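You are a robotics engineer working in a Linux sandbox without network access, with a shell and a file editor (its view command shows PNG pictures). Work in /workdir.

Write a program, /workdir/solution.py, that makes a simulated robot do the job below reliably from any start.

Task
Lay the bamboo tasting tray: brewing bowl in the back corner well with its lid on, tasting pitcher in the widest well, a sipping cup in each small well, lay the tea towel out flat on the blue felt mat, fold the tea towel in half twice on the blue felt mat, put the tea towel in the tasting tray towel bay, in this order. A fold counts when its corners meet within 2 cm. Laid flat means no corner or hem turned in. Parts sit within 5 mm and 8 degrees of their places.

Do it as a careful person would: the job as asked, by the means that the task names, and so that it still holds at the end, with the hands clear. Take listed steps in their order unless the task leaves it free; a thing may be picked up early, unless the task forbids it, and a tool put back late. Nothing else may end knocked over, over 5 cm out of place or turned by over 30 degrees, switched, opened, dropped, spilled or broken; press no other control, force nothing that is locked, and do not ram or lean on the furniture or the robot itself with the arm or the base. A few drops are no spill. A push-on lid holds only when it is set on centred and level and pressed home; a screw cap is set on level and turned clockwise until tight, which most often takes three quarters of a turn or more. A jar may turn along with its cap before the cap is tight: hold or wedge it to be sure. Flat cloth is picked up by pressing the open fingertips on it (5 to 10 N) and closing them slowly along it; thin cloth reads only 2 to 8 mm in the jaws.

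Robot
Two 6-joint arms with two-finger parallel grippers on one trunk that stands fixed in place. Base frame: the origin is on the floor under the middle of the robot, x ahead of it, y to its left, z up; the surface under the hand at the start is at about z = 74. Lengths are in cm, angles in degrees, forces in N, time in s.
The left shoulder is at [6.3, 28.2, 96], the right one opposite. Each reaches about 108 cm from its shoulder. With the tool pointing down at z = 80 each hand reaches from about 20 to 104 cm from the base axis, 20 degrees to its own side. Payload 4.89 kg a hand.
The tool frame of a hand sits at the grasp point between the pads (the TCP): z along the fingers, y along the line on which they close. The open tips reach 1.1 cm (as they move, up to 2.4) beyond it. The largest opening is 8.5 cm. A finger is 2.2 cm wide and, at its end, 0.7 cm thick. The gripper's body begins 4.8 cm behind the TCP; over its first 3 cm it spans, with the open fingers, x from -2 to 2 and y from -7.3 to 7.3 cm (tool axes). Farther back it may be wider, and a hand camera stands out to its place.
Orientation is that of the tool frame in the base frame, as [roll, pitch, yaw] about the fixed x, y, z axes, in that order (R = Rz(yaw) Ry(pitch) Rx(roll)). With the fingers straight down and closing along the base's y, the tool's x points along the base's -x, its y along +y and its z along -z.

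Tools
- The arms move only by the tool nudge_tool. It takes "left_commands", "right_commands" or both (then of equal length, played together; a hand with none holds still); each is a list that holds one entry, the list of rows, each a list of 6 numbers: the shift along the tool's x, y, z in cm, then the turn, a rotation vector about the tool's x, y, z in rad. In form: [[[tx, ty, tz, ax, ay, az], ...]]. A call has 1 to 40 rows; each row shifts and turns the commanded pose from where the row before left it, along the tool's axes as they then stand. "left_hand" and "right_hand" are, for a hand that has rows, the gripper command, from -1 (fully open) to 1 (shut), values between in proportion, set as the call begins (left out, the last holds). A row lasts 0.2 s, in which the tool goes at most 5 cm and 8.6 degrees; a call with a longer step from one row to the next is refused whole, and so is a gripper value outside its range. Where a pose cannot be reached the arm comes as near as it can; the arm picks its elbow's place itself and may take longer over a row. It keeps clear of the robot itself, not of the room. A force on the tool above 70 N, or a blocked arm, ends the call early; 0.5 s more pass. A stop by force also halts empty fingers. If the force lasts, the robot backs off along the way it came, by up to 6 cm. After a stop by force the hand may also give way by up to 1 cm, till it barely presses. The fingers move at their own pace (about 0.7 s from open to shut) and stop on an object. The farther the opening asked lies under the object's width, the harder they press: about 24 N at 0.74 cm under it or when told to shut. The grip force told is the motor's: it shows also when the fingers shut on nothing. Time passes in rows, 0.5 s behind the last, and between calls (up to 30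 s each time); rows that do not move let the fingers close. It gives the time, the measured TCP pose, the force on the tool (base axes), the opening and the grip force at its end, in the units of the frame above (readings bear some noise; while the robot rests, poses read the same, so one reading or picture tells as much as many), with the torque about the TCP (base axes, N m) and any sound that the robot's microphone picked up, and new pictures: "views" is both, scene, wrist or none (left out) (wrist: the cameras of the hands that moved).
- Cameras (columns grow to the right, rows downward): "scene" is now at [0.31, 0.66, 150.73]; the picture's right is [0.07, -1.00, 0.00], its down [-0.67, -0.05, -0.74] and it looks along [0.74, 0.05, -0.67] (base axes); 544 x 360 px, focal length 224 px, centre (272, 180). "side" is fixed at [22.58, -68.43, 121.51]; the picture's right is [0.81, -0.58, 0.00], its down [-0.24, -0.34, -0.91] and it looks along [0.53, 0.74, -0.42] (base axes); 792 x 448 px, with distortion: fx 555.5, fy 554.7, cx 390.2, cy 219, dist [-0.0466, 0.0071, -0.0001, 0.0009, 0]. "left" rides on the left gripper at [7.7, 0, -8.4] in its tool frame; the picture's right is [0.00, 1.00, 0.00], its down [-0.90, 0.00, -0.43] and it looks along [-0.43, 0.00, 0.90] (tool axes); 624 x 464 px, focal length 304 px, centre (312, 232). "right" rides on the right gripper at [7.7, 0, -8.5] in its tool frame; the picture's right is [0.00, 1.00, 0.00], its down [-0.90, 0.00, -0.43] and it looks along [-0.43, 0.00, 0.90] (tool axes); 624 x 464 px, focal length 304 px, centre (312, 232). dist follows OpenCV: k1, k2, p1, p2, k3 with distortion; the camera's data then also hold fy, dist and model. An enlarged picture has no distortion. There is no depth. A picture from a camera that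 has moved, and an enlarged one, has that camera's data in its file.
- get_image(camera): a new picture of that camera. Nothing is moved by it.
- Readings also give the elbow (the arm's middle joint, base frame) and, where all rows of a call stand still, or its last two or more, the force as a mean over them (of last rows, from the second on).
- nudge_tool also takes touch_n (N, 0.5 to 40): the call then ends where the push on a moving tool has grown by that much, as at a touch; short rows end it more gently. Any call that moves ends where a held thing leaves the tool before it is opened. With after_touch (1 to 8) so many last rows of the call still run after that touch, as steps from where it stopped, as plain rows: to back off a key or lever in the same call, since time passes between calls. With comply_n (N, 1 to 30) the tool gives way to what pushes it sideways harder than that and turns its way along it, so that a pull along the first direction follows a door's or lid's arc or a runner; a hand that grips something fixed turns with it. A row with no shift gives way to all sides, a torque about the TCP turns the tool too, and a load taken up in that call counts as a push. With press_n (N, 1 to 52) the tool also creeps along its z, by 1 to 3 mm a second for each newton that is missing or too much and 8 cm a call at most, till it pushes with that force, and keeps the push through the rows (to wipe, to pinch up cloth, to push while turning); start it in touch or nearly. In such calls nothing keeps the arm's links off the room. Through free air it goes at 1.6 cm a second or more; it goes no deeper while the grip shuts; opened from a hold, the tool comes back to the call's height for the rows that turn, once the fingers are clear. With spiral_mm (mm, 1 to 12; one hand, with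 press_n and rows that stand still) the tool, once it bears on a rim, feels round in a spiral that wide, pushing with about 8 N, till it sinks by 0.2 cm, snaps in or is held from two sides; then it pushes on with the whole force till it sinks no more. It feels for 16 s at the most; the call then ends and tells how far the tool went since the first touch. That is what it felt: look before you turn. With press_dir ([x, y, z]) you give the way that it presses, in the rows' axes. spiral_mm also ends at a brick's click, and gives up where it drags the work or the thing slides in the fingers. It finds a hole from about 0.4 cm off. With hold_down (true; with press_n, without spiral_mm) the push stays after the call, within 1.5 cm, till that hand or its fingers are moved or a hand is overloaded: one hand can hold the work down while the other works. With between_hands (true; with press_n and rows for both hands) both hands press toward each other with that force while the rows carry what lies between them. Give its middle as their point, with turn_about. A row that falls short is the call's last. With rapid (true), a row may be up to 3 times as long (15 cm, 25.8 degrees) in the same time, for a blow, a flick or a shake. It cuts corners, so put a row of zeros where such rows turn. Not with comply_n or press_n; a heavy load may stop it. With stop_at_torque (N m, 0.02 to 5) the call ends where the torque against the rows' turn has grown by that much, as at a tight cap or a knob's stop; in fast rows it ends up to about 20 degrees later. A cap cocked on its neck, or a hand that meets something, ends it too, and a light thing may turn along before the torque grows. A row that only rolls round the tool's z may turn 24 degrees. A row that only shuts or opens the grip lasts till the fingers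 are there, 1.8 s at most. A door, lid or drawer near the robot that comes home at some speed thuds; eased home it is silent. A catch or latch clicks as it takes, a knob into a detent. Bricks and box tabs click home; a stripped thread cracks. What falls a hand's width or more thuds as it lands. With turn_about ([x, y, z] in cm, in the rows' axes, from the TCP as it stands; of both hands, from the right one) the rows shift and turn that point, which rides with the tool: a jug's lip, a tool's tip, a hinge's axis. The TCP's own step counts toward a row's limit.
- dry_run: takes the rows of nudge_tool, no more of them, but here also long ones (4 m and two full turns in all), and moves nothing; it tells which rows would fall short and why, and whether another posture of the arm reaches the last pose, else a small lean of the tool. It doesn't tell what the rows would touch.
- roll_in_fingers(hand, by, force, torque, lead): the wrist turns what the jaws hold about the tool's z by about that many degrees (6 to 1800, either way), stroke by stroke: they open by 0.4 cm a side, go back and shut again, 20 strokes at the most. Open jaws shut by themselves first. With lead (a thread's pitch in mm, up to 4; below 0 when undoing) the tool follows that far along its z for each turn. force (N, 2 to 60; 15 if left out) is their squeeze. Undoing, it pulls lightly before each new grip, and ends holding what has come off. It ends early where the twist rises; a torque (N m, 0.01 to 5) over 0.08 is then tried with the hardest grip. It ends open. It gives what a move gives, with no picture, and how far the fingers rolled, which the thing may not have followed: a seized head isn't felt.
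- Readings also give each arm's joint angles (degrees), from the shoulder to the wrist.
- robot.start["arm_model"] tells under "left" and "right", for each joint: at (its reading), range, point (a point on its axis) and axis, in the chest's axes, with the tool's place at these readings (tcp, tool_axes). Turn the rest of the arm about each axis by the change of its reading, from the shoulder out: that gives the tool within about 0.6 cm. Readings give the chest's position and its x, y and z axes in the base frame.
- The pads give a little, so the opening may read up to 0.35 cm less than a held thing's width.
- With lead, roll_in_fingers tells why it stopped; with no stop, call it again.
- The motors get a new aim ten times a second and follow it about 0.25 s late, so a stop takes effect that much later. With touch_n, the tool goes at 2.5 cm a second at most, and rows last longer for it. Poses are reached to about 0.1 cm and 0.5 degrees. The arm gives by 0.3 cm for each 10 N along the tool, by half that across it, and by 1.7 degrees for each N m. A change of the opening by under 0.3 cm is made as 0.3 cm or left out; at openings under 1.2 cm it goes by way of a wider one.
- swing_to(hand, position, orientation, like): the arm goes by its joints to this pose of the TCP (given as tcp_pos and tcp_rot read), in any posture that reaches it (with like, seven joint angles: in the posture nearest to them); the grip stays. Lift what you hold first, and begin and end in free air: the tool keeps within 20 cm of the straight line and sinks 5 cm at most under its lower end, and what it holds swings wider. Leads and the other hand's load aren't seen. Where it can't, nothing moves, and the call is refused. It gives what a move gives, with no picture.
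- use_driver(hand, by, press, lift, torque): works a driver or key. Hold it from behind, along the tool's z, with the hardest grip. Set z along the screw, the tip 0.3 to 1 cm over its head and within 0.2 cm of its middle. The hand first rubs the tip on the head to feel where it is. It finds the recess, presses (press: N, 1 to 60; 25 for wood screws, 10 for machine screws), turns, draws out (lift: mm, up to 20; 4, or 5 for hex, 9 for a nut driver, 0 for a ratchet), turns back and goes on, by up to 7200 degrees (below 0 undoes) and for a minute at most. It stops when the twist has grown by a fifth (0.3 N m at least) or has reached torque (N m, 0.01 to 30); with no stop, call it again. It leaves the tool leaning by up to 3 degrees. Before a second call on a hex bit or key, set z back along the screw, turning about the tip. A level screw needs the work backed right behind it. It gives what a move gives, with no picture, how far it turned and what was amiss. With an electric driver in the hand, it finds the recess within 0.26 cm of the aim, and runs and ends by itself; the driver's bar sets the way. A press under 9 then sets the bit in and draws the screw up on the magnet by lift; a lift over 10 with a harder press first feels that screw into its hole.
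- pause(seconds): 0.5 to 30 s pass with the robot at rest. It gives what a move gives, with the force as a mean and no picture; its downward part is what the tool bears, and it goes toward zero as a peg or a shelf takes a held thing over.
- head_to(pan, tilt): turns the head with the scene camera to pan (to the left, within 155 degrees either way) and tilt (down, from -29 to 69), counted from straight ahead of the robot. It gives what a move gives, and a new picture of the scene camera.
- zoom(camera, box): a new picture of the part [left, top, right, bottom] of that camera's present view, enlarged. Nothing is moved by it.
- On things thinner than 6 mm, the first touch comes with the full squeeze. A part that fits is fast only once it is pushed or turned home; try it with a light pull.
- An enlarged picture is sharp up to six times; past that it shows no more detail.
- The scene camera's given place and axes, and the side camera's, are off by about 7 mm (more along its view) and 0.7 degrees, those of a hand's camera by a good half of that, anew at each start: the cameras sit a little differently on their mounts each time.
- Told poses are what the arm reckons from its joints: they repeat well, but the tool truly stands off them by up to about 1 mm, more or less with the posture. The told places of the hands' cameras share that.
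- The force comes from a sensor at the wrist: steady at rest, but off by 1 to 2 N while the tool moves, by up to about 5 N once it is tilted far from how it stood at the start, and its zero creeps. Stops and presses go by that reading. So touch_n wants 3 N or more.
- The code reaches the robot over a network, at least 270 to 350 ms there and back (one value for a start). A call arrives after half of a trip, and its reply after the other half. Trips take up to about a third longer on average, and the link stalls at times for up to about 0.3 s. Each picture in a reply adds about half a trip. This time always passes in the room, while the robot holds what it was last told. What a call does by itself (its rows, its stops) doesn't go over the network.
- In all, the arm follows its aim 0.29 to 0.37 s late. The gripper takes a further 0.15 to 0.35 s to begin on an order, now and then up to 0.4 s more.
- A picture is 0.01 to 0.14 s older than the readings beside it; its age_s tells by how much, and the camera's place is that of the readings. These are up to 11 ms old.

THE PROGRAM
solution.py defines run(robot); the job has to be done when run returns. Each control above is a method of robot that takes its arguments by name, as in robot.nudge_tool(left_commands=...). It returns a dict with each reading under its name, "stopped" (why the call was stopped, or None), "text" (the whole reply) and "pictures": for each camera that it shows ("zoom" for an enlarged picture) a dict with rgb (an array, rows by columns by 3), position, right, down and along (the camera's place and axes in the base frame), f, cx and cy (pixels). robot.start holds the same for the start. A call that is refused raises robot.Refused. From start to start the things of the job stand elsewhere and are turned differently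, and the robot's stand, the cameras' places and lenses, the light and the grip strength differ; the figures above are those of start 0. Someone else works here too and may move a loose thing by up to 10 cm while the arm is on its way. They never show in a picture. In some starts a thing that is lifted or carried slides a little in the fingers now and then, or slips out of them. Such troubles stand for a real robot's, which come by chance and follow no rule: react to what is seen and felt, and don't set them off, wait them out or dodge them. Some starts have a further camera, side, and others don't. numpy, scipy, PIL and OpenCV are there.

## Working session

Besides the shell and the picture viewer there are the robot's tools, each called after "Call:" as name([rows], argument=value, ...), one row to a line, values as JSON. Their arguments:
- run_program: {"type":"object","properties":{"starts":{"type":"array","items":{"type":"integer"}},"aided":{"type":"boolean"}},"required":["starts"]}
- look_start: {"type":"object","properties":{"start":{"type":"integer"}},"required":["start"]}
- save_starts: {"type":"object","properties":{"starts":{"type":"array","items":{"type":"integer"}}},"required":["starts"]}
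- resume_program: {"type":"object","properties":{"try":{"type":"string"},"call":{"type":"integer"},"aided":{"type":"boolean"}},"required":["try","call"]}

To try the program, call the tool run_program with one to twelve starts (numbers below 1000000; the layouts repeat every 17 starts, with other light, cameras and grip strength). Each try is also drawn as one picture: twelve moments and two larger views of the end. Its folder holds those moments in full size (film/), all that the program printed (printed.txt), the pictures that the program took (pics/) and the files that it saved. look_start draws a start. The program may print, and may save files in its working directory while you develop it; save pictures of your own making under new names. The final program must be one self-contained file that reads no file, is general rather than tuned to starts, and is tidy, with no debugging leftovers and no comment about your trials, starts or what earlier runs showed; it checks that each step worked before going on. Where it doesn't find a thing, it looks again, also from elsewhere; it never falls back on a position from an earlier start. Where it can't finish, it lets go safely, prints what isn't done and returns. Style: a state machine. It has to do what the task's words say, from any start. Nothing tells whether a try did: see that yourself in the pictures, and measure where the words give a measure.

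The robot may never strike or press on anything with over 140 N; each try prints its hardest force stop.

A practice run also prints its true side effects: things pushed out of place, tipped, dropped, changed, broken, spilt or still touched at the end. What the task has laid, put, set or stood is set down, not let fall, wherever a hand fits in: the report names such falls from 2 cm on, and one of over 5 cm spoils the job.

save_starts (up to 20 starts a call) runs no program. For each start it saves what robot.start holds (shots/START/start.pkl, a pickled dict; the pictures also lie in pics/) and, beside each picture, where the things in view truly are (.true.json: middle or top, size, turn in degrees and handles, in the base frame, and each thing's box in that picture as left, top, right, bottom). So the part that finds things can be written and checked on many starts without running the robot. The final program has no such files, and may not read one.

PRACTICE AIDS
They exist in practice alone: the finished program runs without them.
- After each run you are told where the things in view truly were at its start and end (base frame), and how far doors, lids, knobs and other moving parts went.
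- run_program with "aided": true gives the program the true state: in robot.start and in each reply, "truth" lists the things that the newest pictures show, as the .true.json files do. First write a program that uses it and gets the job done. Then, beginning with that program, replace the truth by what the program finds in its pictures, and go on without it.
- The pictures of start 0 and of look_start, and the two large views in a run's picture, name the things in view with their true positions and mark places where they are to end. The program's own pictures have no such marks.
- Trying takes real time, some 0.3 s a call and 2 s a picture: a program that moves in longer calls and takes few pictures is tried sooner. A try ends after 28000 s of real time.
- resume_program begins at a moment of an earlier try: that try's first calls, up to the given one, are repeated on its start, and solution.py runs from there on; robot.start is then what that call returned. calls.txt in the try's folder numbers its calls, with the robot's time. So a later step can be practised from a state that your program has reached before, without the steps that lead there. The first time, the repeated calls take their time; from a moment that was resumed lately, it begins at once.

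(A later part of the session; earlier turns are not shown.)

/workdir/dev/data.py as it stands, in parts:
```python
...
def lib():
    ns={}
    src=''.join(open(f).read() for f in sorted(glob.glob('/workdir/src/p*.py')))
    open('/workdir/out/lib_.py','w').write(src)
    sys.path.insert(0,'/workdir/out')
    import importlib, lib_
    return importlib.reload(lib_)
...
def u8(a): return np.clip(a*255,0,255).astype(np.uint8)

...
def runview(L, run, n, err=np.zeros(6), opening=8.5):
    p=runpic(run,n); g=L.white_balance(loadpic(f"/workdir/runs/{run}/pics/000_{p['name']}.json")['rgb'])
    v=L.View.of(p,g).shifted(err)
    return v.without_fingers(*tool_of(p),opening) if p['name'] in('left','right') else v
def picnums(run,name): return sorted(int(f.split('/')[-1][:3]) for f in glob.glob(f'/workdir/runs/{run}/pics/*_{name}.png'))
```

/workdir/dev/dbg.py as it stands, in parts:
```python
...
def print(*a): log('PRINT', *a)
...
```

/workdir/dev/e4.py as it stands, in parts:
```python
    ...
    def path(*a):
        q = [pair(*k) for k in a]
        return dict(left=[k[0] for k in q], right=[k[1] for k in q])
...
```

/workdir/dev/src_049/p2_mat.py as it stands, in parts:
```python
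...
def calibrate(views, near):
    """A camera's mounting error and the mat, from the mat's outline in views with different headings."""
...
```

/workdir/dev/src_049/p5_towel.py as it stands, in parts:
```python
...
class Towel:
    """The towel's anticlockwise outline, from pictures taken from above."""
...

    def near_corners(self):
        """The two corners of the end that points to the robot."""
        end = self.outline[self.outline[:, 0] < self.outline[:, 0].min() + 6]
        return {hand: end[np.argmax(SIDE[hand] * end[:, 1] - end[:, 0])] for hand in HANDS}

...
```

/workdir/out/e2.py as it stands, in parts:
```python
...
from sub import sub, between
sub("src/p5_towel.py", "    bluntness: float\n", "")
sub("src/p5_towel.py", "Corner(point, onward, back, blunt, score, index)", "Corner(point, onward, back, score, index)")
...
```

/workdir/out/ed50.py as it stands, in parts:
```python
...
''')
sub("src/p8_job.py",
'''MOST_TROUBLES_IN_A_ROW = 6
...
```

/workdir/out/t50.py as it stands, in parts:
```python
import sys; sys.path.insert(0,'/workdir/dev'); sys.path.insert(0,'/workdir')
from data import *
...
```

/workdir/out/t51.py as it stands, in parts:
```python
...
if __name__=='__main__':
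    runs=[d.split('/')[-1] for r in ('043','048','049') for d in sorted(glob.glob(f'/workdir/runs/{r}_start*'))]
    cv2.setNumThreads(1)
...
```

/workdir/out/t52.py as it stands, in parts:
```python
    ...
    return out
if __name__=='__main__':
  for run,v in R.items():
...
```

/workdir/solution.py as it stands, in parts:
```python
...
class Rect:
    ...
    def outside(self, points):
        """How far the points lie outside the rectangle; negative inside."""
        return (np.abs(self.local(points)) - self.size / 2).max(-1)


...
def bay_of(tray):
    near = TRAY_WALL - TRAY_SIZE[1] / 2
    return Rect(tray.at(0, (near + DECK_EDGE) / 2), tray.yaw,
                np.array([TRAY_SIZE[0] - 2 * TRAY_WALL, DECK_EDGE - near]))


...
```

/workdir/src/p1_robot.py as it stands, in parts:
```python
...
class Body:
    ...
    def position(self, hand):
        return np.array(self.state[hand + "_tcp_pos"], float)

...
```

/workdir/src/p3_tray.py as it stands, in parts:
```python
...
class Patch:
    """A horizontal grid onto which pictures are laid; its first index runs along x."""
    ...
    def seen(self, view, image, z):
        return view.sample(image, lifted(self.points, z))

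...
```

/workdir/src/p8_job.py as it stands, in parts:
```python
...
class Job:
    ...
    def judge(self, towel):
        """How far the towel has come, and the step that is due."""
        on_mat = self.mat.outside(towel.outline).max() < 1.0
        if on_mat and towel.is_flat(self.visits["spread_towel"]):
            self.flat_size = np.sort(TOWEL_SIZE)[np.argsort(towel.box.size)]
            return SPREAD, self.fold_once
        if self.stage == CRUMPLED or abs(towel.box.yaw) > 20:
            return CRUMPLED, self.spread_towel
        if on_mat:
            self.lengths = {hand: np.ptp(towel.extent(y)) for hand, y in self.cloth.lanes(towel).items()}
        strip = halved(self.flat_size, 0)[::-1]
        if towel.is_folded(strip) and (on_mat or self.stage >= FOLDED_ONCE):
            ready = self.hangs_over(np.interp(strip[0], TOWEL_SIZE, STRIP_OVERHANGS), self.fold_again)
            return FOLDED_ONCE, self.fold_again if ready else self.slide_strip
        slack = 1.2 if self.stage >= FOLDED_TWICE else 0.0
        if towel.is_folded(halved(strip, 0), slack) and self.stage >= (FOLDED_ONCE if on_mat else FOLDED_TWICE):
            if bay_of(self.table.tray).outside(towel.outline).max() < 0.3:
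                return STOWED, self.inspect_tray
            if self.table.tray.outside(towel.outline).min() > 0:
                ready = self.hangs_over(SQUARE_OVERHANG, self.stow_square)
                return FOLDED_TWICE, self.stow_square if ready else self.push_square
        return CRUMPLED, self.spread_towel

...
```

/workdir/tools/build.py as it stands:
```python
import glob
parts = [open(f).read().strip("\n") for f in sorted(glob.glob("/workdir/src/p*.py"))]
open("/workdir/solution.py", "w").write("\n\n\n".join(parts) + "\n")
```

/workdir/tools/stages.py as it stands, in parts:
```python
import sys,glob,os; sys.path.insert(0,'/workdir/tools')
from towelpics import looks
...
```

```bash
cd /workdir && cat > out/t62.py <<'EOF'
import sys,glob; sys.path.insert(0,'/workdir/dev'); sys.path.insert(0,'/workdir/tools')
from data import *
from multiprocessing import Pool
L=lib()
def one(run):
    try:
        E={}
        for h in L.HANDS:
            nums=picnums(run,h)[1:6]; E[h],mat=L.calibrate([runview(L,run,n) for n in nums],np.array([81.,-5.5]))
        n=picnums(run,'right')[-1]
        V=[runview(L,run,n-1,E['left']),runview(L,run,n,E['right'])]
        near=(V[0].position[:2]+V[1].position[:2])/2+(2,0)
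        t=L.Towel(V,near)
        sh=[s[np.isfinite(s)] for s in t.shades]
        un=[np.ptp(np.percentile(s,(3,97))) for s in sh]
        P=L.Patch(t.centre,11.0,0.1)
        im=u8(P.seen(V[1],V[1].rgb,L.CLOTH_Z))[::-1,::-1].copy()
        return run,t.box.size.round(1),round(t.area),round(t.area/t.box.size.prod(),2),round(t.dent,1),np.round(un,2),im
    except Exception as e:
        return run,repr(e),None
if __name__=='__main__':
    runs=[d.split('/')[-1] for r in sys.argv[1:] for d in sorted(glob.glob(f'/workdir/runs/{r}_start*'))]
    with Pool(2) as p: R=p.map(one,runs)
    for r in R: print(*r[:-1])
    pickle.dump(R,open('/workdir/out/t62.pkl','wb'))
EOF
time OMP_NUM_THREADS=1 python out/t62.py 043 048 049 051 052
```

```text
043_start110 [14.2 14.3] 195 0.96 0.6 [0.24 0.17]
043_start111 [14.5 14.8] 205 0.96 1.1 [0.37 0.21]
043_start112 [13.6 14.7] 195 0.98 0.4 [0.26 0.28]
043_start113 [14.  14.6] 201 0.98 0.6 [0.27 0.23]
043_start114 [13.9 14.4] 196 0.98 0.6 [0.25 0.24]
043_start115 [13.7 14.6] 197 0.98 0.4 [0.26 0.23]
043_start116 [14.1 14.5] 201 0.98 0.3 [0.21 0.16]
043_start117 [13.7 14.7] 199 0.98 0.4 [0.31 0.3 ]
043_start118 [14.1 14.6] 204 0.99 0.4 [0.22 0.18]
043_start119 [14.1 14.7] 205 0.99 0.5 [0.36 0.26]
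043_start120 [13.7 14.7] 197 0.98 0.5 [0.27 0.23]
043_start121 [15.4 13.6] 194 0.93 2.3 [0.4  0.25]
048_start122 [15.3 13.5] 201 0.97 0.5 [0.26 0.22]
048_start123 [14.1 14.7] 204 0.98 0.5 [0.32 0.21]
048_start124 [13.8 14.7] 198 0.97 0.6 [0.25 0.25]
048_start125 [14.  14.5] 201 0.98 0.8 [0.3  0.26]
048_start126 [14.2 14.7] 204 0.98 0.6 [0.33 0.25]
048_start127 [14.2 14.5] 198 0.96 0.5 [0.22 0.18]
048_start128 [13.5 14.5] 193 0.98 0.4 [0.27 0.27]
048_start129 [14.6 14.7] 208 0.97 0.5 [0.28 0.19]
048_start130 [13.9 14.5] 195 0.97 0.6 [0.29 0.29]
048_start131 [13.7 15. ] 199 0.97 0.5 [0.25 0.26]
048_start132 [14.1 14.5] 200 0.97 0.5 [0.24 0.16]
048_start133 [14.2 14.6] 202 0.98 0.6 [0.26 0.21]
049_start134 [13.9 14.6] 198 0.97 0.6 [0.3  0.24]
049_start135 [13.7 14.6] 198 0.99 0.5 [0.26 0.24]
049_start136 [14.2 14.4] 201 0.99 0.4 [0.2  0.16]
049_start137 [14.  14.5] 199 0.98 0.5 [0.26 0.26]
049_start138 [14.2 14.7] 204 0.98 0.4 [0.28 0.21]
049_start139 [13.6 14.7] 196 0.98 0.5 [0.25 0.23]
049_start140 [13.9 14.6] 199 0.98 0.5 [0.23 0.23]
049_start141 [14.1 14.4] 198 0.98 0.6 [0.24 0.19]
049_start142 [13.9 14.6] 200 0.98 0.5 [0.22 0.17]
049_start143 [13.7 14.6] 197 0.99 0.4 [0.22 0.21]
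049_start144 [14.2 14.7] 204 0.98 0.7 [0.23 0.2 ]
049_start145 [14.2 14.6] 203 0.98 0.4 [0.26 0.19]
051_start146 [13.7 14.8] 200 0.98 0.5 [0.23 0.24]
051_start147 [14.1 14.6] 201 0.98 0.4 [0.29 0.17]
051_start148 [13.7 14.8] 197 0.97 0.5 [0.25 0.24]
051_start149 [14.3 14.5] 202 0.97 0.7 [0.3 0.2]
051_start150 [13.8 14.5] 198 0.98 0.5 [0.23 0.2 ]
051_start151 [13.9 14.8] 200 0.98 0.5 [0.26 0.24]
051_start152 [13.8 14.7] 201 0.98 0.5 [0.2  0.22]
051_start153 [13.8 14.6] 199 0.98 0.6 [0.25 0.25]
051_start154 [13.7 14.6] 196 0.98 0.4 [0.28 0.24]
051_start155 [14.  14.5] 198 0.98 0.5 [0.29 0.22]
051_start156 [14.2 14.5] 202 0.98 0.5 [0.22 0.16]
051_start157 [14.1 14.4] 199 0.98 0.6 [0.35 0.22]
052_start158 [16.3 13.2] 181 0.84 1.5 [0.8  0.41]
052_start159 [14.2 14.3] 194 0.96 0.5 [0.45 0.24]
052_start160 [14.  14.8] 203 0.98 0.6 [0.3  0.24]
052_start161 [13.7 14.7] 198 0.98 0.7 [0.3  0.27]
052_start162 [13.8 14.6] 199 0.98 0.6 [0.25 0.24]
052_start163 [13.8 14.8] 200 0.98 0.7 [0.26 0.28]
052_start164 [14.2 14.5] 201 0.97 0.5 [0.22 0.18]
052_start165 [14.2 14.4] 200 0.98 0.4 [0.23 0.2 ]
052_start166 [13.6 14.6] 196 0.98 0.5 [0.27 0.22]
052_start167 IndexError('list index out of range')
052_start168 [13.8 14.6] 198 0.98 0.6 [0.29 0.26]
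052_start169 [14.2 14.7] 204 0.98 0.4 [0.34 0.22]
real	1m39.260s
user	2m10.757s
sys	0m9.882s
```

```bash
cd /workdir && python - <<'EOF'
import re
p='src/p5_towel.py'; s=open(p).read()
s=s.replace('''    def near_corners(self):''','''    def is_neat(self):
        """Whether its outline is a clean rectangle, as that of a well folded towel which lies on a level."""
        return self.area > 0.9 * self.box.size.prod() and self.dent < 2.1

    def near_corners(self):''')
open(p,'w').write(s)
p='src/p8_job.py'; s=open(p).read()
s=s.replace("if bay_of(self.table.tray).outside(towel.outline).max() < 0.3:","if bay_of(self.table.tray).outside(towel.outline).max() < 0.3 and towel.is_neat():")
open(p,'w').write(s)
EOF
python tools/build.py; awk 'length>120' solution.py; wc -l solution.py; diff keep/sol051.py solution.py; cp solution.py keep/sol062.py
```

```text
1877 solution.py
184c184,185
<     def reaches(self, position, rotation):
---
>     def leeway(self, position, rotation):
>         """How far a pose is within the arm's reach and the wrist's range; negative if it is beyond them."""
186c187
<         return joints["spare"] > 0.3 and abs(joints["roll"]) < 171
---
>         return min(joints["spare"] - 0.3, (171 - abs(joints["roll"])) / 10)
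332,334c333,336
<         """The least clearance of the arms from the walls and from each other; negative if out of reach."""
<         if not all(self.arm[hand].reaches(*pose) for hand, pose in poses.items()):
<             return -9.0
---
>         """The least clearance of the arms from the walls and from each other; far below zero if out of reach."""
>         leeway = min(self.arm[hand].leeway(*pose) for hand, pose in poses.items())
>         if leeway <= 0:
>             return leeway - 9.0
1000a1003,1006
>     def is_neat(self):
>         """Whether its outline is a clean rectangle, as that of a well folded towel which lies on a level."""
>         return self.area > 0.9 * self.box.size.prod() and self.dent < 2.1
> 
1112c1118
<             if all(arm.reaches(*raised(pose, by)) for by in (-0.5, 5.0)) and arm.solve(*pose)["spare"] > 0.7:
---
>             if min(arm.leeway(*raised(pose, by)) for by in (-0.5, 5.0)) > 0 and arm.solve(*pose)["spare"] > 0.7:
1799c1805
<             if bay_of(self.table.tray).outside(towel.outline).max() < 0.3:
---
>             if bay_of(self.table.tray).outside(towel.outline).max() < 0.3 and towel.is_neat():
```

Call:
run_program(starts=[167,158,170,171,172,173,174,175,176,177,178,179])

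```text
start 167: the program ran to its end; ended at 692 s after 308 calls; force stops 0; side effects: none; picture: runs/062_start167/film.png
truly, at the start (base frame, cm): bamboo tasting tray middle [72.4, 36.4, 75.1], turned -92.0 degrees; brewing bowl middle [93.6, 48.6, 76.4], turned 34.0 degrees; tasting pitcher middle [94.4, 27.0, 76.4], turned 0.0 degrees; sipping cup middle [88.9, 19.9, 75.4], turned -2.0 degrees; sipping cup middle [101.8, 10.7, 75.4], turned 26.0 degrees; brewing bowl lid middle [96.1, 37.6, 75.3], turned 14.0 degrees; tea towel middle [77.4, -31.9, 75.4], its own corners [[80.0, -33.5, 74.1], [85.5, -37.3, 74.1], [72.6, -39.1, 74.1], [66.9, -22.2, 74.7]], 37% lying open; blue felt mat top [81.0, -5.5, 74.4], turned -90.0 degrees; tasting tray towel bay top [72.1, 29.6, 74.6], turned -92.0 degrees
truly, at the end (base frame, cm): bamboo tasting tray middle [72.4, 36.4, 75.1], turned -92.0 degrees; brewing bowl middle [77.8, 49.8, 77.7], turned 34.0 degrees; tasting pitcher middle [77.6, 43.2, 77.7], turned -3.0 degrees; sipping cup middle [67.9, 50.1, 76.7], turned -18.0 degrees; sipping cup middle [67.8, 43.4, 76.7], turned 117.0 degrees; brewing bowl lid middle [77.8, 49.8, 80.8], turned 29.0 degrees; tea towel middle [72.3, 29.9, 75.1], its own corners [[65.3, 23.1, 75.0], [65.7, 23.3, 74.9], [65.6, 23.3, 74.7], [65.7, 23.2, 75.2]], 26% lying open; blue felt mat top [81.0, -5.5, 74.4], turned -90.0 degrees; tasting tray towel bay top [72.1, 29.6, 74.6], turned -92.0 degrees; bamboo size sign middle [74.0, -56.0, 80.9], turned -85.0 degrees; folded green t-shirt middle [74.3, -55.7, 77.1], turned -89.0 degrees; folded green t-shirt middle [75.4, -56.4, 75.0], turned -91.0 degrees; lacquer tray middle [94.5, -55.0, 74.6], turned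 -90.0 degrees
Done.

start 158: the program ran to its end; ended at 871 s after 402 calls; force stops 0; side effects: none; picture: runs/062_start158/film.png
truly, at the start (base frame, cm): bamboo tasting tray middle [73.3, 36.4, 75.1], turned -94.0 degrees; brewing bowl middle [97.3, 47.7, 76.4], turned 16.0 degrees; tasting pitcher middle [94.0, 28.0, 76.4], turned 0.0 degrees; sipping cup middle [91.6, 17.1, 75.4], turned 4.0 degrees; sipping cup middle [100.4, 19.0, 75.4], turned 5.0 degrees; brewing bowl lid middle [97.5, 35.9, 75.3], turned 3.0 degrees; tea towel middle [77.4, -31.9, 75.4], its own corners [[80.0, -33.5, 74.1], [85.5, -37.3, 74.1], [72.6, -39.1, 74.1], [66.9, -22.2, 74.7]], 37% lying open; blue felt mat top [81.0, -5.5, 74.4], turned -90.0 degrees; tasting tray towel bay top [72.8, 29.6, 74.6], turned -94.0 degrees
truly, at the end (base frame, cm): bamboo tasting tray middle [73.3, 36.3, 75.1], turned -94.0 degrees; brewing bowl middle [79.1, 49.6, 77.7], turned 31.0 degrees; tasting pitcher middle [78.6, 42.9, 77.7], turned -5.0 degrees; sipping cup middle [69.2, 50.3, 76.7], turned -11.0 degrees; sipping cup middle [68.8, 43.6, 76.7], turned 81.0 degrees; brewing bowl lid middle [79.0, 49.7, 80.8], turned 18.0 degrees; tea towel middle [73.5, 30.7, 75.2], its own corners [[67.6, 23.5, 76.2], [68.1, 26.9, 74.7], [67.1, 23.8, 74.7], [67.1, 23.7, 75.3]], 25% lying open; blue felt mat top [81.0, -5.5, 74.4], turned -90.0 degrees; tasting tray towel bay top [72.8, 29.6, 74.6], turned -94.0 degrees; bamboo size sign middle [74.0, -56.0, 80.9], turned -85.0 degrees; folded green t-shirt middle [74.3, -55.7, 77.1], turned -89.0 degrees; folded green t-shirt middle [75.4, -56.4, 75.0], turned -91.0 degrees; lacquer tray middle [94.5, -55.0,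 74.6], turned -90.0 degrees
spread_towel: stopped in row 16 (right hand): the held thing left the tool; the commanded pose is now the measured one
Done.

start 170: the program ran to its end; ended at 667 s after 294 calls; force stops 0; side effects: none; picture: runs/062_start170/film.png
truly, at the start (base frame, cm): bamboo tasting tray middle [73.7, 30.3, 75.1], turned -91.0 degrees; brewing bowl middle [91.9, 48.8, 76.4], turned -7.0 degrees; tasting pitcher middle [90.9, 25.2, 76.4], turned -3.0 degrees; sipping cup middle [91.5, 16.2, 75.4], turned 2.0 degrees; sipping cup middle [104.1, 18.1, 75.4], turned -13.0 degrees; brewing bowl lid middle [96.8, 34.3, 75.3], turned 4.0 degrees; tea towel middle [77.4, -31.9, 75.4], its own corners [[80.0, -33.5, 74.1], [85.5, -37.3, 74.1], [72.6, -39.1, 74.1], [66.9, -22.2, 74.7]], 37% lying open; blue felt mat top [81.0, -5.5, 74.4], turned -90.0 degrees; tasting tray towel bay top [73.6, 23.5, 74.6], turned -91.0 degrees
truly, at the end (base frame, cm): bamboo tasting tray middle [73.7, 30.3, 75.1], turned -91.0 degrees; brewing bowl middle [78.9, 43.7, 77.7], turned -8.0 degrees; tasting pitcher middle [78.7, 37.0, 77.7], turned 0.0 degrees; sipping cup middle [69.0, 44.0, 76.7], turned -14.0 degrees; sipping cup middle [68.8, 37.1, 76.7], turned 48.0 degrees; brewing bowl lid middle [78.8, 43.7, 80.8], turned 18.0 degrees; tea towel middle [73.2, 23.7, 75.0], its own corners [[66.5, 16.9, 75.0], [66.3, 17.1, 74.9], [66.3, 17.0, 74.7], [67.4, 16.8, 75.4]], 26% lying open; blue felt mat top [81.0, -5.5, 74.4], turned -90.0 degrees; tasting tray towel bay top [73.5, 23.5, 74.6], turned -91.0 degrees; bamboo size sign middle [74.0, -56.0, 80.9], turned -85.0 degrees; folded green t-shirt middle [74.3, -55.7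, 77.1], turned -89.0 degrees; folded green t-shirt middle [75.4, -56.4, 75.0], turned -91.0 degrees; lacquer tray middle [94.5, -55.0, 74.6], turned -90.0 degrees
Done.

start 171: the program ran to its end; ended at 718 s after 311 calls; force stops 0; side effects: none; picture: runs/062_start171/film.png
truly, at the start (base frame, cm): bamboo tasting tray middle [72.2, 36.6, 75.1], turned -86.0 degrees; brewing bowl middle [93.8, 48.5, 76.4], turned 17.0 degrees; tasting pitcher middle [94.2, 27.5, 76.4], turned -7.0 degrees; sipping cup middle [89.0, 16.7, 75.4], turned 9.0 degrees; sipping cup middle [104.8, 15.4, 75.4], turned -21.0 degrees; brewing bowl lid middle [96.0, 35.7, 75.3], turned 3.0 degrees; tea towel middle [77.4, -31.9, 75.4], its own corners [[80.0, -33.5, 74.1], [85.5, -37.3, 74.1], [72.6, -39.1, 74.1], [66.9, -22.2, 74.7]], 37% lying open; blue felt mat top [81.0, -5.5, 74.4], turned -90.0 degrees; tasting tray towel bay top [72.7, 29.8, 74.6], turned -86.0 degrees
truly, at the end (base frame, cm): bamboo tasting tray middle [72.1, 36.6, 75.1], turned -86.0 degrees; brewing bowl middle [76.1, 50.6, 77.7], turned 17.0 degrees; tasting pitcher middle [76.6, 44.0, 77.7], turned 3.0 degrees; sipping cup middle [66.1, 49.9, 76.7], turned -5.0 degrees; sipping cup middle [66.7, 43.3, 76.7], turned 71.0 degrees; brewing bowl lid middle [76.0, 50.7, 80.8], turned 18.0 degrees; tea towel middle [72.9, 30.2, 75.1], its own corners [[66.6, 23.0, 75.3], [67.0, 23.0, 75.1], [66.8, 23.0, 74.7], [67.3, 22.9, 75.6]], 25% lying open; blue felt mat top [81.0, -5.5, 74.4], turned -90.0 degrees; tasting tray towel bay top [72.6, 29.8, 74.6], turned -86.0 degrees; bamboo size sign middle [74.0, -56.0, 80.9], turned -85.0 degrees; folded green t-shirt middle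 [74.3, -55.7, 77.1], turned -89.0 degrees; folded green t-shirt middle [75.4, -56.4, 75.0], turned -91.0 degrees; lacquer tray middle [94.5, -55.0, 74.6], turned -90.0 degrees
Done.

start 172: the program ran to its end; ended at 677 s after 310 calls; force stops 0; side effects: none; picture: runs/062_start172/film.png
truly, at the start (base frame, cm): bamboo tasting tray middle [74.0, 32.7, 75.1], turned -86.0 degrees; brewing bowl middle [93.2, 45.3, 76.4], turned 11.0 degrees; tasting pitcher middle [94.6, 27.7, 76.4], turned -10.0 degrees; sipping cup middle [90.8, 19.5, 75.4], turned -14.0 degrees; sipping cup middle [101.0, 17.4, 75.4], turned 21.0 degrees; brewing bowl lid middle [96.8, 35.9, 75.3], turned 2.0 degrees; tea towel middle [77.4, -31.9, 75.4], its own corners [[80.0, -33.5, 74.1], [85.5, -37.3, 74.1], [72.6, -39.1, 74.1], [66.9, -22.2, 74.7]], 37% lying open; blue felt mat top [81.0, -5.5, 74.4], turned -90.0 degrees; tasting tray towel bay top [74.4, 25.9, 74.6], turned -86.0 degrees
truly, at the end (base frame, cm): bamboo tasting tray middle [73.9, 32.7, 75.1], turned -86.0 degrees; brewing bowl middle [77.9, 46.6, 77.7], turned 11.0 degrees; tasting pitcher middle [78.4, 39.8, 77.7], turned 4.0 degrees; sipping cup middle [68.1, 45.8, 76.7], turned -29.0 degrees; sipping cup middle [68.5, 39.2, 76.7], turned 66.0 degrees; brewing bowl lid middle [77.8, 46.5, 80.8], turned 17.0 degrees; tea towel middle [74.2, 26.1, 75.0], its own corners [[68.0, 18.6, 75.0], [68.3, 18.9, 74.9], [68.2, 18.7, 74.7], [68.6, 18.8, 75.4]], 26% lying open; blue felt mat top [81.0, -5.5, 74.4], turned -90.0 degrees; tasting tray towel bay top [74.4, 25.9, 74.6], turned -86.0 degrees; bamboo size sign middle [74.0, -56.0, 80.9], turned -85.0 degrees; folded green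 t-shirt middle [74.3, -55.7, 77.1], turned -89.0 degrees; folded green t-shirt middle [75.4, -56.4, 75.0], turned -91.0 degrees; lacquer tray middle [94.5, -55.0, 74.6], turned -90.0 degrees
Done.

start 173: the program ran to its end; ended at 410 s after 185 calls; force stops 0; side effects: none; picture: runs/062_start173/film.png
truly, at the start (base frame, cm): bamboo tasting tray middle [72.8, 36.4, 75.1], turned -96.0 degrees; brewing bowl middle [94.2, 49.5, 76.4], turned -22.0 degrees; tasting pitcher middle [92.6, 27.2, 76.4], turned -4.0 degrees; sipping cup middle [91.0, 15.9, 75.4], turned 3.0 degrees; sipping cup middle [103.6, 7.7, 75.4], turned -34.0 degrees; brewing bowl lid middle [95.3, 38.0, 75.3], turned -14.0 degrees; tea towel middle [77.4, -31.9, 75.4], its own corners [[80.0, -33.5, 74.1], [85.5, -37.3, 74.1], [72.6, -39.1, 74.1], [66.9, -22.2, 74.7]], 37% lying open; blue felt mat top [81.0, -5.5, 74.4], turned -90.0 degrees; tasting tray towel bay top [72.1, 29.6, 74.6], turned -96.0 degrees; bamboo size sign middle [74.0, -56.0, 80.9], turned -85.0 degrees; folded green t-shirt middle [74.3, -55.7, 77.1], turned -89.0 degrees
truly, at the end (base frame, cm): bamboo tasting tray middle [72.8, 36.4, 75.1], turned -96.0 degrees; brewing bowl middle [79.1, 49.3, 77.7], turned -22.0 degrees; tasting pitcher middle [97.7, 27.9, 76.5], turned -78.0 degrees; sipping cup middle [91.0, 15.9, 75.4], turned 3.0 degrees; sipping cup middle [103.6, 7.7, 75.4], turned -34.0 degrees; brewing bowl lid middle [79.0, 49.3, 80.8], turned -14.0 degrees; tea towel middle [77.4, -31.9, 75.4], its own corners [[80.0, -33.5, 74.1], [85.5, -37.3, 74.1], [72.6, -39.1, 74.1], [66.9, -22.2, 74.7]], 37% lying open; blue felt mat top [81.0, -5.5, 74.4], turned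 -90.0 degrees; tasting tray towel bay top [72.1, 29.6, 74.6], turned -96.0 degrees; bamboo size sign middle [74.0, -56.0, 80.9], turned -85.0 degrees; folded green t-shirt middle [74.3, -55.7, 77.1], turned -89.0 degrees; folded green t-shirt middle [75.4, -56.4, 75.0], turned -91.0 degrees; lacquer tray middle [94.5, -55.0, 74.6], turned -90.0 degrees
carry_thing: stopped in row 6 (left hand): the held thing left the tool; the commanded pose is now the measured one
inspect_tray: the tasting pitcher is not to be seen
inspect_tray: the tasting pitcher is not to be seen
inspect_tray: the tasting pitcher is not to be seen
inspect_tray: the tasting pitcher is not to be seen
inspect_tray: the tasting pitcher is not to be seen
Not done: lay the tea things in the tray; lay the towel out flat on the mat; fold the towel in half; fold it in half again; put it in the bay

start 174: the program ran to its end; ended at 689 s after 312 calls; force stops 0; side effects: none; picture: runs/062_start174/film.png
truly, at the start (base frame, cm): bamboo tasting tray middle [71.6, 35.5, 75.1], turned -88.0 degrees; brewing bowl middle [101.4, 36.8, 76.4], turned -3.0 degrees; tasting pitcher middle [87.8, 26.3, 76.4], turned 12.0 degrees; sipping cup middle [91.0, 16.3, 75.4], turned 5.0 degrees; sipping cup middle [96.4, 24.9, 75.4], turned -22.0 degrees; brewing bowl lid middle [91.4, 40.0, 75.3], turned 3.0 degrees; tea towel middle [77.4, -31.9, 75.4], its own corners [[80.0, -33.5, 74.1], [85.5, -37.3, 74.1], [72.6, -39.1, 74.1], [66.9, -22.2, 74.7]], 37% lying open; blue felt mat top [81.0, -5.5, 74.4], turned -90.0 degrees; tasting tray towel bay top [71.8, 28.7, 74.6], turned -88.0 degrees
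truly, at the end (base frame, cm): bamboo tasting tray middle [71.5, 35.5, 75.1], turned -88.0 degrees; brewing bowl middle [76.1, 49.3, 77.7], turned 15.0 degrees; tasting pitcher middle [76.3, 42.5, 77.7], turned 3.0 degrees; sipping cup middle [66.3, 42.2, 76.7], turned 5.0 degrees; sipping cup middle [66.1, 49.0, 76.7], turned -7.0 degrees; brewing bowl lid middle [76.0, 49.3, 80.8], turned 1.0 degrees; tea towel middle [72.2, 29.0, 75.1], its own corners [[65.6, 21.9, 75.2], [66.6, 21.9, 75.1], [66.1, 21.9, 74.7], [66.2, 21.8, 75.5]], 25% lying open; blue felt mat top [81.0, -5.5, 74.4], turned -90.0 degrees; tasting tray towel bay top [71.8, 28.7, 74.6], turned -88.0 degrees; bamboo size sign middle [74.0, -56.0, 80.9], turned -85.0 degrees; folded green t-shirt middle [74.3, -55.7, 77.1], turned -89.0 degrees; folded green t-shirt middle [75.4, -56.4, 75.0], turned -91.0 degrees; lacquer tray middle [94.5, -55.0, 74.6], turned -90.0 degrees
Done.

start 175: the program ran to its end; ended at 678 s after 313 calls; force stops 0; side effects: none; picture: runs/062_start175/film.png
truly, at the start (base frame, cm): bamboo tasting tray middle [73.3, 36.4, 75.1], turned -94.0 degrees; brewing bowl middle [97.3, 47.7, 76.4], turned 16.0 degrees; tasting pitcher middle [94.0, 28.0, 76.4], turned 0.0 degrees; sipping cup middle [91.6, 17.1, 75.4], turned 4.0 degrees; sipping cup middle [100.4, 19.0, 75.4], turned 5.0 degrees; brewing bowl lid middle [97.5, 35.9, 75.3], turned 3.0 degrees; tea towel middle [77.4, -31.9, 75.4], its own corners [[80.0, -33.5, 74.1], [85.5, -37.3, 74.1], [72.6, -39.1, 74.1], [66.9, -22.2, 74.7]], 37% lying open; blue felt mat top [81.0, -5.5, 74.4], turned -90.0 degrees; tasting tray towel bay top [72.8, 29.6, 74.6], turned -94.0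 degrees; bamboo size sign middle [74.0, -56.0, 80.9], turned -85.0 degrees; folded green t-shirt middle [74.3, -55.7, 77.1], turned -89.0 degrees; folded green t-shirt middle [75.4, -56.4, 75.0], turned -91.0 degrees; lacquer tray middle [94.5, -55.0, 74.6], turned -90.0 degrees
truly, at the end (base frame, cm): bamboo tasting tray middle [73.3, 36.3, 75.1], turned -94.0 degrees; brewing bowl middle [79.2, 49.6, 77.7], turned 31.0 degrees; tasting pitcher middle [78.7, 42.8, 77.7], turned -6.0 degrees; sipping cup middle [69.3, 50.2, 76.7], turned 4.0 degrees; sipping cup middle [68.9, 43.7, 76.7], turned 80.0 degrees; brewing bowl lid middle [79.2, 49.6, 80.8], turned 17.0 degrees; tea towel middle [73.0, 30.0, 75.1], its own corners [[65.8, 23.8, 75.2], [66.0, 24.1, 75.0], [65.9, 23.7, 74.7], [66.2, 23.7, 75.6]], 25% lying open; blue felt mat top [81.0, -5.5, 74.4], turned -90.0 degrees; tasting tray towel bay top [72.7, 29.6, 74.6], turned -94.0 degrees; bamboo size sign middle [74.0, -56.0, 80.9], turned -85.0 degrees; folded green t-shirt middle [74.3, -55.7, 77.1], turned -89.0 degrees; folded green t-shirt middle [75.4, -56.4, 75.0], turned -91.0 degrees; lacquer tray middle [94.5, -55.0, 74.6], turned -90.0 degrees
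Done.

start 176: the program ran to its end; ended at 762 s after 341 calls; force stops 0; side effects: none; picture: runs/062_start176/film.png
truly, at the start (base frame, cm): bamboo tasting tray middle [72.8, 34.3, 75.1], turned -91.0 degrees; brewing bowl middle [97.0, 44.5, 76.4], turned -24.0 degrees; tasting pitcher middle [93.6, 26.7, 76.4], turned 4.0 degrees; sipping cup middle [89.1, 18.6, 75.4], turned -23.0 degrees; sipping cup middle [103.5, 18.4, 75.4], turned -5.0 degrees; brewing bowl lid middle [95.8, 35.2, 75.3], turned 4.0 degrees; tea towel middle [77.4, -31.9, 75.4], its own corners [[80.0, -33.5, 74.1], [85.5, -37.3, 74.1], [72.6, -39.1, 74.1], [66.9, -22.2, 74.7]], 37% lying open; blue felt mat top [81.0, -5.5, 74.4], turned -90.0 degrees; tasting tray towel bay top [72.6, 27.5, 74.6], turned -91.0 degrees
truly, at the end (base frame, cm): bamboo tasting tray middle [72.8, 34.3, 75.1], turned -91.0 degrees; brewing bowl middle [78.1, 47.9, 77.7], turned -10.0 degrees; tasting pitcher middle [77.9, 40.9, 77.8], turned -27.0 degrees; sipping cup middle [68.1, 48.0, 76.7], turned -37.0 degrees; sipping cup middle [68.0, 41.2, 76.7], turned 65.0 degrees; brewing bowl lid middle [78.1, 47.9, 80.8], turned 18.0 degrees; tea towel middle [72.3, 27.7, 75.1], its own corners [[65.7, 21.0, 75.1], [66.1, 20.9, 74.8], [65.9, 21.0, 74.7], [66.6, 21.0, 75.3]], 25% lying open; blue felt mat top [81.0, -5.5, 74.4], turned -90.0 degrees; tasting tray towel bay top [72.6, 27.5, 74.6], turned -91.0 degrees; bamboo size sign middle [74.0, -56.0, 80.9], turned -85.0 degrees; folded green t-shirt middle [74.3, -55.7, 77.1], turned -89.0 degrees; folded green t-shirt middle [75.4, -56.4, 75.0], turned -91.0 degrees; lacquer tray middle [94.5, -55.0, 74.6], turned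 -90.0 degrees
carry_thing: stopped in row 11 (left hand): the held thing left the tool; the commanded pose is now the measured one
Done.

start 177: the program ran to its end; ended at 769 s after 337 calls; force stops 0; side effects: none; picture: runs/062_start177/film.png
truly, at the start (base frame, cm): bamboo tasting tray middle [74.0, 35.4, 75.1], turned -88.0 degrees; brewing bowl middle [92.3, 44.0, 76.4], turned 4.0 degrees; tasting pitcher middle [91.5, 27.5, 76.4], turned -6.0 degrees; sipping cup middle [90.3, 15.4, 75.4], turned -2.0 degrees; sipping cup middle [104.9, 16.1, 75.4], turned 22.0 degrees; brewing bowl lid middle [94.0, 35.7, 75.3], turned -6.0 degrees; tea towel middle [77.4, -31.9, 75.4], its own corners [[80.0, -33.5, 74.1], [85.5, -37.3, 74.1], [72.6, -39.1, 74.1], [66.9, -22.2, 74.7]], 37% lying open; blue felt mat top [81.0, -5.5, 74.4], turned -90.0 degrees; tasting tray towel bay top [74.2, 28.6, 74.6], turned -88.0 degrees
truly, at the end (base frame, cm): bamboo tasting tray middle [74.0, 35.4, 75.1], turned -88.0 degrees; brewing bowl middle [78.4, 49.1, 77.7], turned 15.0 degrees; tasting pitcher middle [78.7, 42.4, 77.7], turned 3.0 degrees; sipping cup middle [68.6, 49.0, 76.7], turned 0.0 degrees; sipping cup middle [68.8, 42.3, 76.7], turned 112.0 degrees; brewing bowl lid middle [78.3, 49.2, 80.8], turned -6.0 degrees; tea towel middle [74.3, 29.4, 75.1], its own corners [[68.1, 22.0, 75.0], [68.2, 22.5, 74.9], [68.0, 22.2, 74.7], [68.6, 22.1, 75.4]], 26% lying open; blue felt mat top [81.0, -5.5, 74.4], turned -90.0 degrees; tasting tray towel bay top [74.2, 28.6, 74.6], turned -88.0 degrees; bamboo size sign middle [74.0, -56.0, 80.9], turned -85.0 degrees; folded green t-shirt middle [74.3, -55.7, 77.1], turned -89.0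 degrees; folded green t-shirt middle [75.4, -56.4, 75.0], turned -91.0 degrees; lacquer tray middle [94.5, -55.0, 74.6], turned -90.0 degrees
Done.

start 178: the program ran to its end; ended at 689 s after 309 calls; force stops 0; side effects: none; picture: runs/062_start178/film.png
truly, at the start (base frame, cm): bamboo tasting tray middle [74.0, 32.0, 75.1], turned -90.0 degrees; brewing bowl middle [96.0, 47.1, 76.4], turned -3.0 degrees; tasting pitcher middle [91.9, 27.1, 76.4], turned -2.0 degrees; sipping cup middle [91.3, 14.8, 75.4], turned -3.0 degrees; sipping cup middle [100.4, 12.9, 75.4], turned 26.0 degrees; brewing bowl lid middle [92.5, 35.7, 75.3], turned 27.0 degrees; tea towel middle [77.4, -31.9, 75.4], its own corners [[80.0, -33.5, 74.1], [85.5, -37.3, 74.1], [72.6, -39.1, 74.1], [66.9, -22.2, 74.7]], 37% lying open; blue felt mat top [81.0, -5.5, 74.4], turned -90.0 degrees; tasting tray towel bay top [74.0, 25.2, 74.6], turned -90.0 degrees; bamboo size sign middle [74.0, -56.0, 80.9], turned -85.0 degrees; folded green t-shirt middle [74.3, -55.7, 77.1], turned -89.0 degrees; folded green t-shirt middle [75.4, -56.4, 75.0], turned -91.0 degrees
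truly, at the end (base frame, cm): bamboo tasting tray middle [74.0, 32.0, 75.1], turned -90.0 degrees; brewing bowl middle [79.1, 45.6, 77.7], turned -3.0 degrees; tasting pitcher middle [79.1, 38.8, 77.7], turned 0.0 degrees; sipping cup middle [69.0, 45.5, 76.7], turned 0.0 degrees; sipping cup middle [69.2, 38.9, 76.7], turned 101.0 degrees; brewing bowl lid middle [79.0, 45.6, 80.8], turned 12.0 degrees; tea towel middle [74.3, 25.6, 75.1], its own corners [[67.6, 18.7, 75.0], [68.3, 18.6, 74.9], [68.2, 18.6, 74.7], [68.5, 18.5, 75.4]], 26% lying open; blue felt mat top [81.0, -5.5, 74.4], turned -90.0 degrees; tasting tray towel bay top [74.0, 25.2, 74.6], turned -90.0 degrees; bamboo size sign middle [74.0, -56.0, 80.9], turned -85.0 degrees; folded green t-shirt middle [74.3, -55.7, 77.1], turned -89.0 degrees; folded green t-shirt middle [75.4, -56.4, 75.0], turned -91.0 degrees; lacquer tray middle [94.5, -55.0, 74.6], turned -90.0 degrees
Done.

start 179: the program ran to its end; ended at 666 s after 298 calls; force stops 0; side effects: none; picture: runs/062_start179/film.png
truly, at the start (base frame, cm): bamboo tasting tray middle [74.6, 33.8, 75.1], turned -89.0 degrees; brewing bowl middle [97.5, 47.7, 76.4], turned -1.0 degrees; tasting pitcher middle [94.3, 27.3, 76.4], turned -4.0 degrees; sipping cup middle [91.3, 14.4, 75.4], turned -11.0 degrees; sipping cup middle [101.4, 19.7, 75.4], turned -2.0 degrees; brewing bowl lid middle [91.2, 39.7, 75.3], turned 1.0 degrees; tea towel middle [77.4, -31.9, 75.4], its own corners [[80.0, -33.5, 74.1], [85.5, -37.3, 74.1], [72.6, -39.1, 74.1], [66.9, -22.2, 74.7]], 37% lying open; blue felt mat top [81.0, -5.5, 74.4], turned -90.0 degrees; tasting tray towel bay top [74.7, 27.0, 74.6], turned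 -89.0 degrees
truly, at the end (base frame, cm): bamboo tasting tray middle [74.5, 33.7, 75.1], turned -89.0 degrees; brewing bowl middle [79.2, 47.5, 77.7], turned 14.0 degrees; tasting pitcher middle [79.3, 40.7, 77.7], turned 4.0 degrees; sipping cup middle [69.2, 47.3, 76.7], turned -11.0 degrees; sipping cup middle [69.3, 40.7, 76.7], turned 44.0 degrees; brewing bowl lid middle [79.1, 47.4, 80.8], turned -29.0 degrees; tea towel middle [74.9, 26.4, 75.0], its own corners [[67.6, 20.1, 75.0], [67.7, 20.3, 74.9], [67.7, 20.2, 74.7], [68.8, 19.9, 75.3]], 25% lying open; blue felt mat top [81.0, -5.5, 74.4], turned -90.0 degrees; tasting tray towel bay top [74.7, 26.9, 74.6], turned -89.0 degrees; bamboo size sign middle [74.0, -56.0, 80.9], turned -85.0 degrees; folded green t-shirt middle [74.3, -55.7, 77.1], turned -89.0 degrees; folded green t-shirt middle [75.4, -56.4, 75.0], turned -91.0 degrees; lacquer tray middle [94.5, -55.0, 74.6], turned -90.0 degrees
Done.
```

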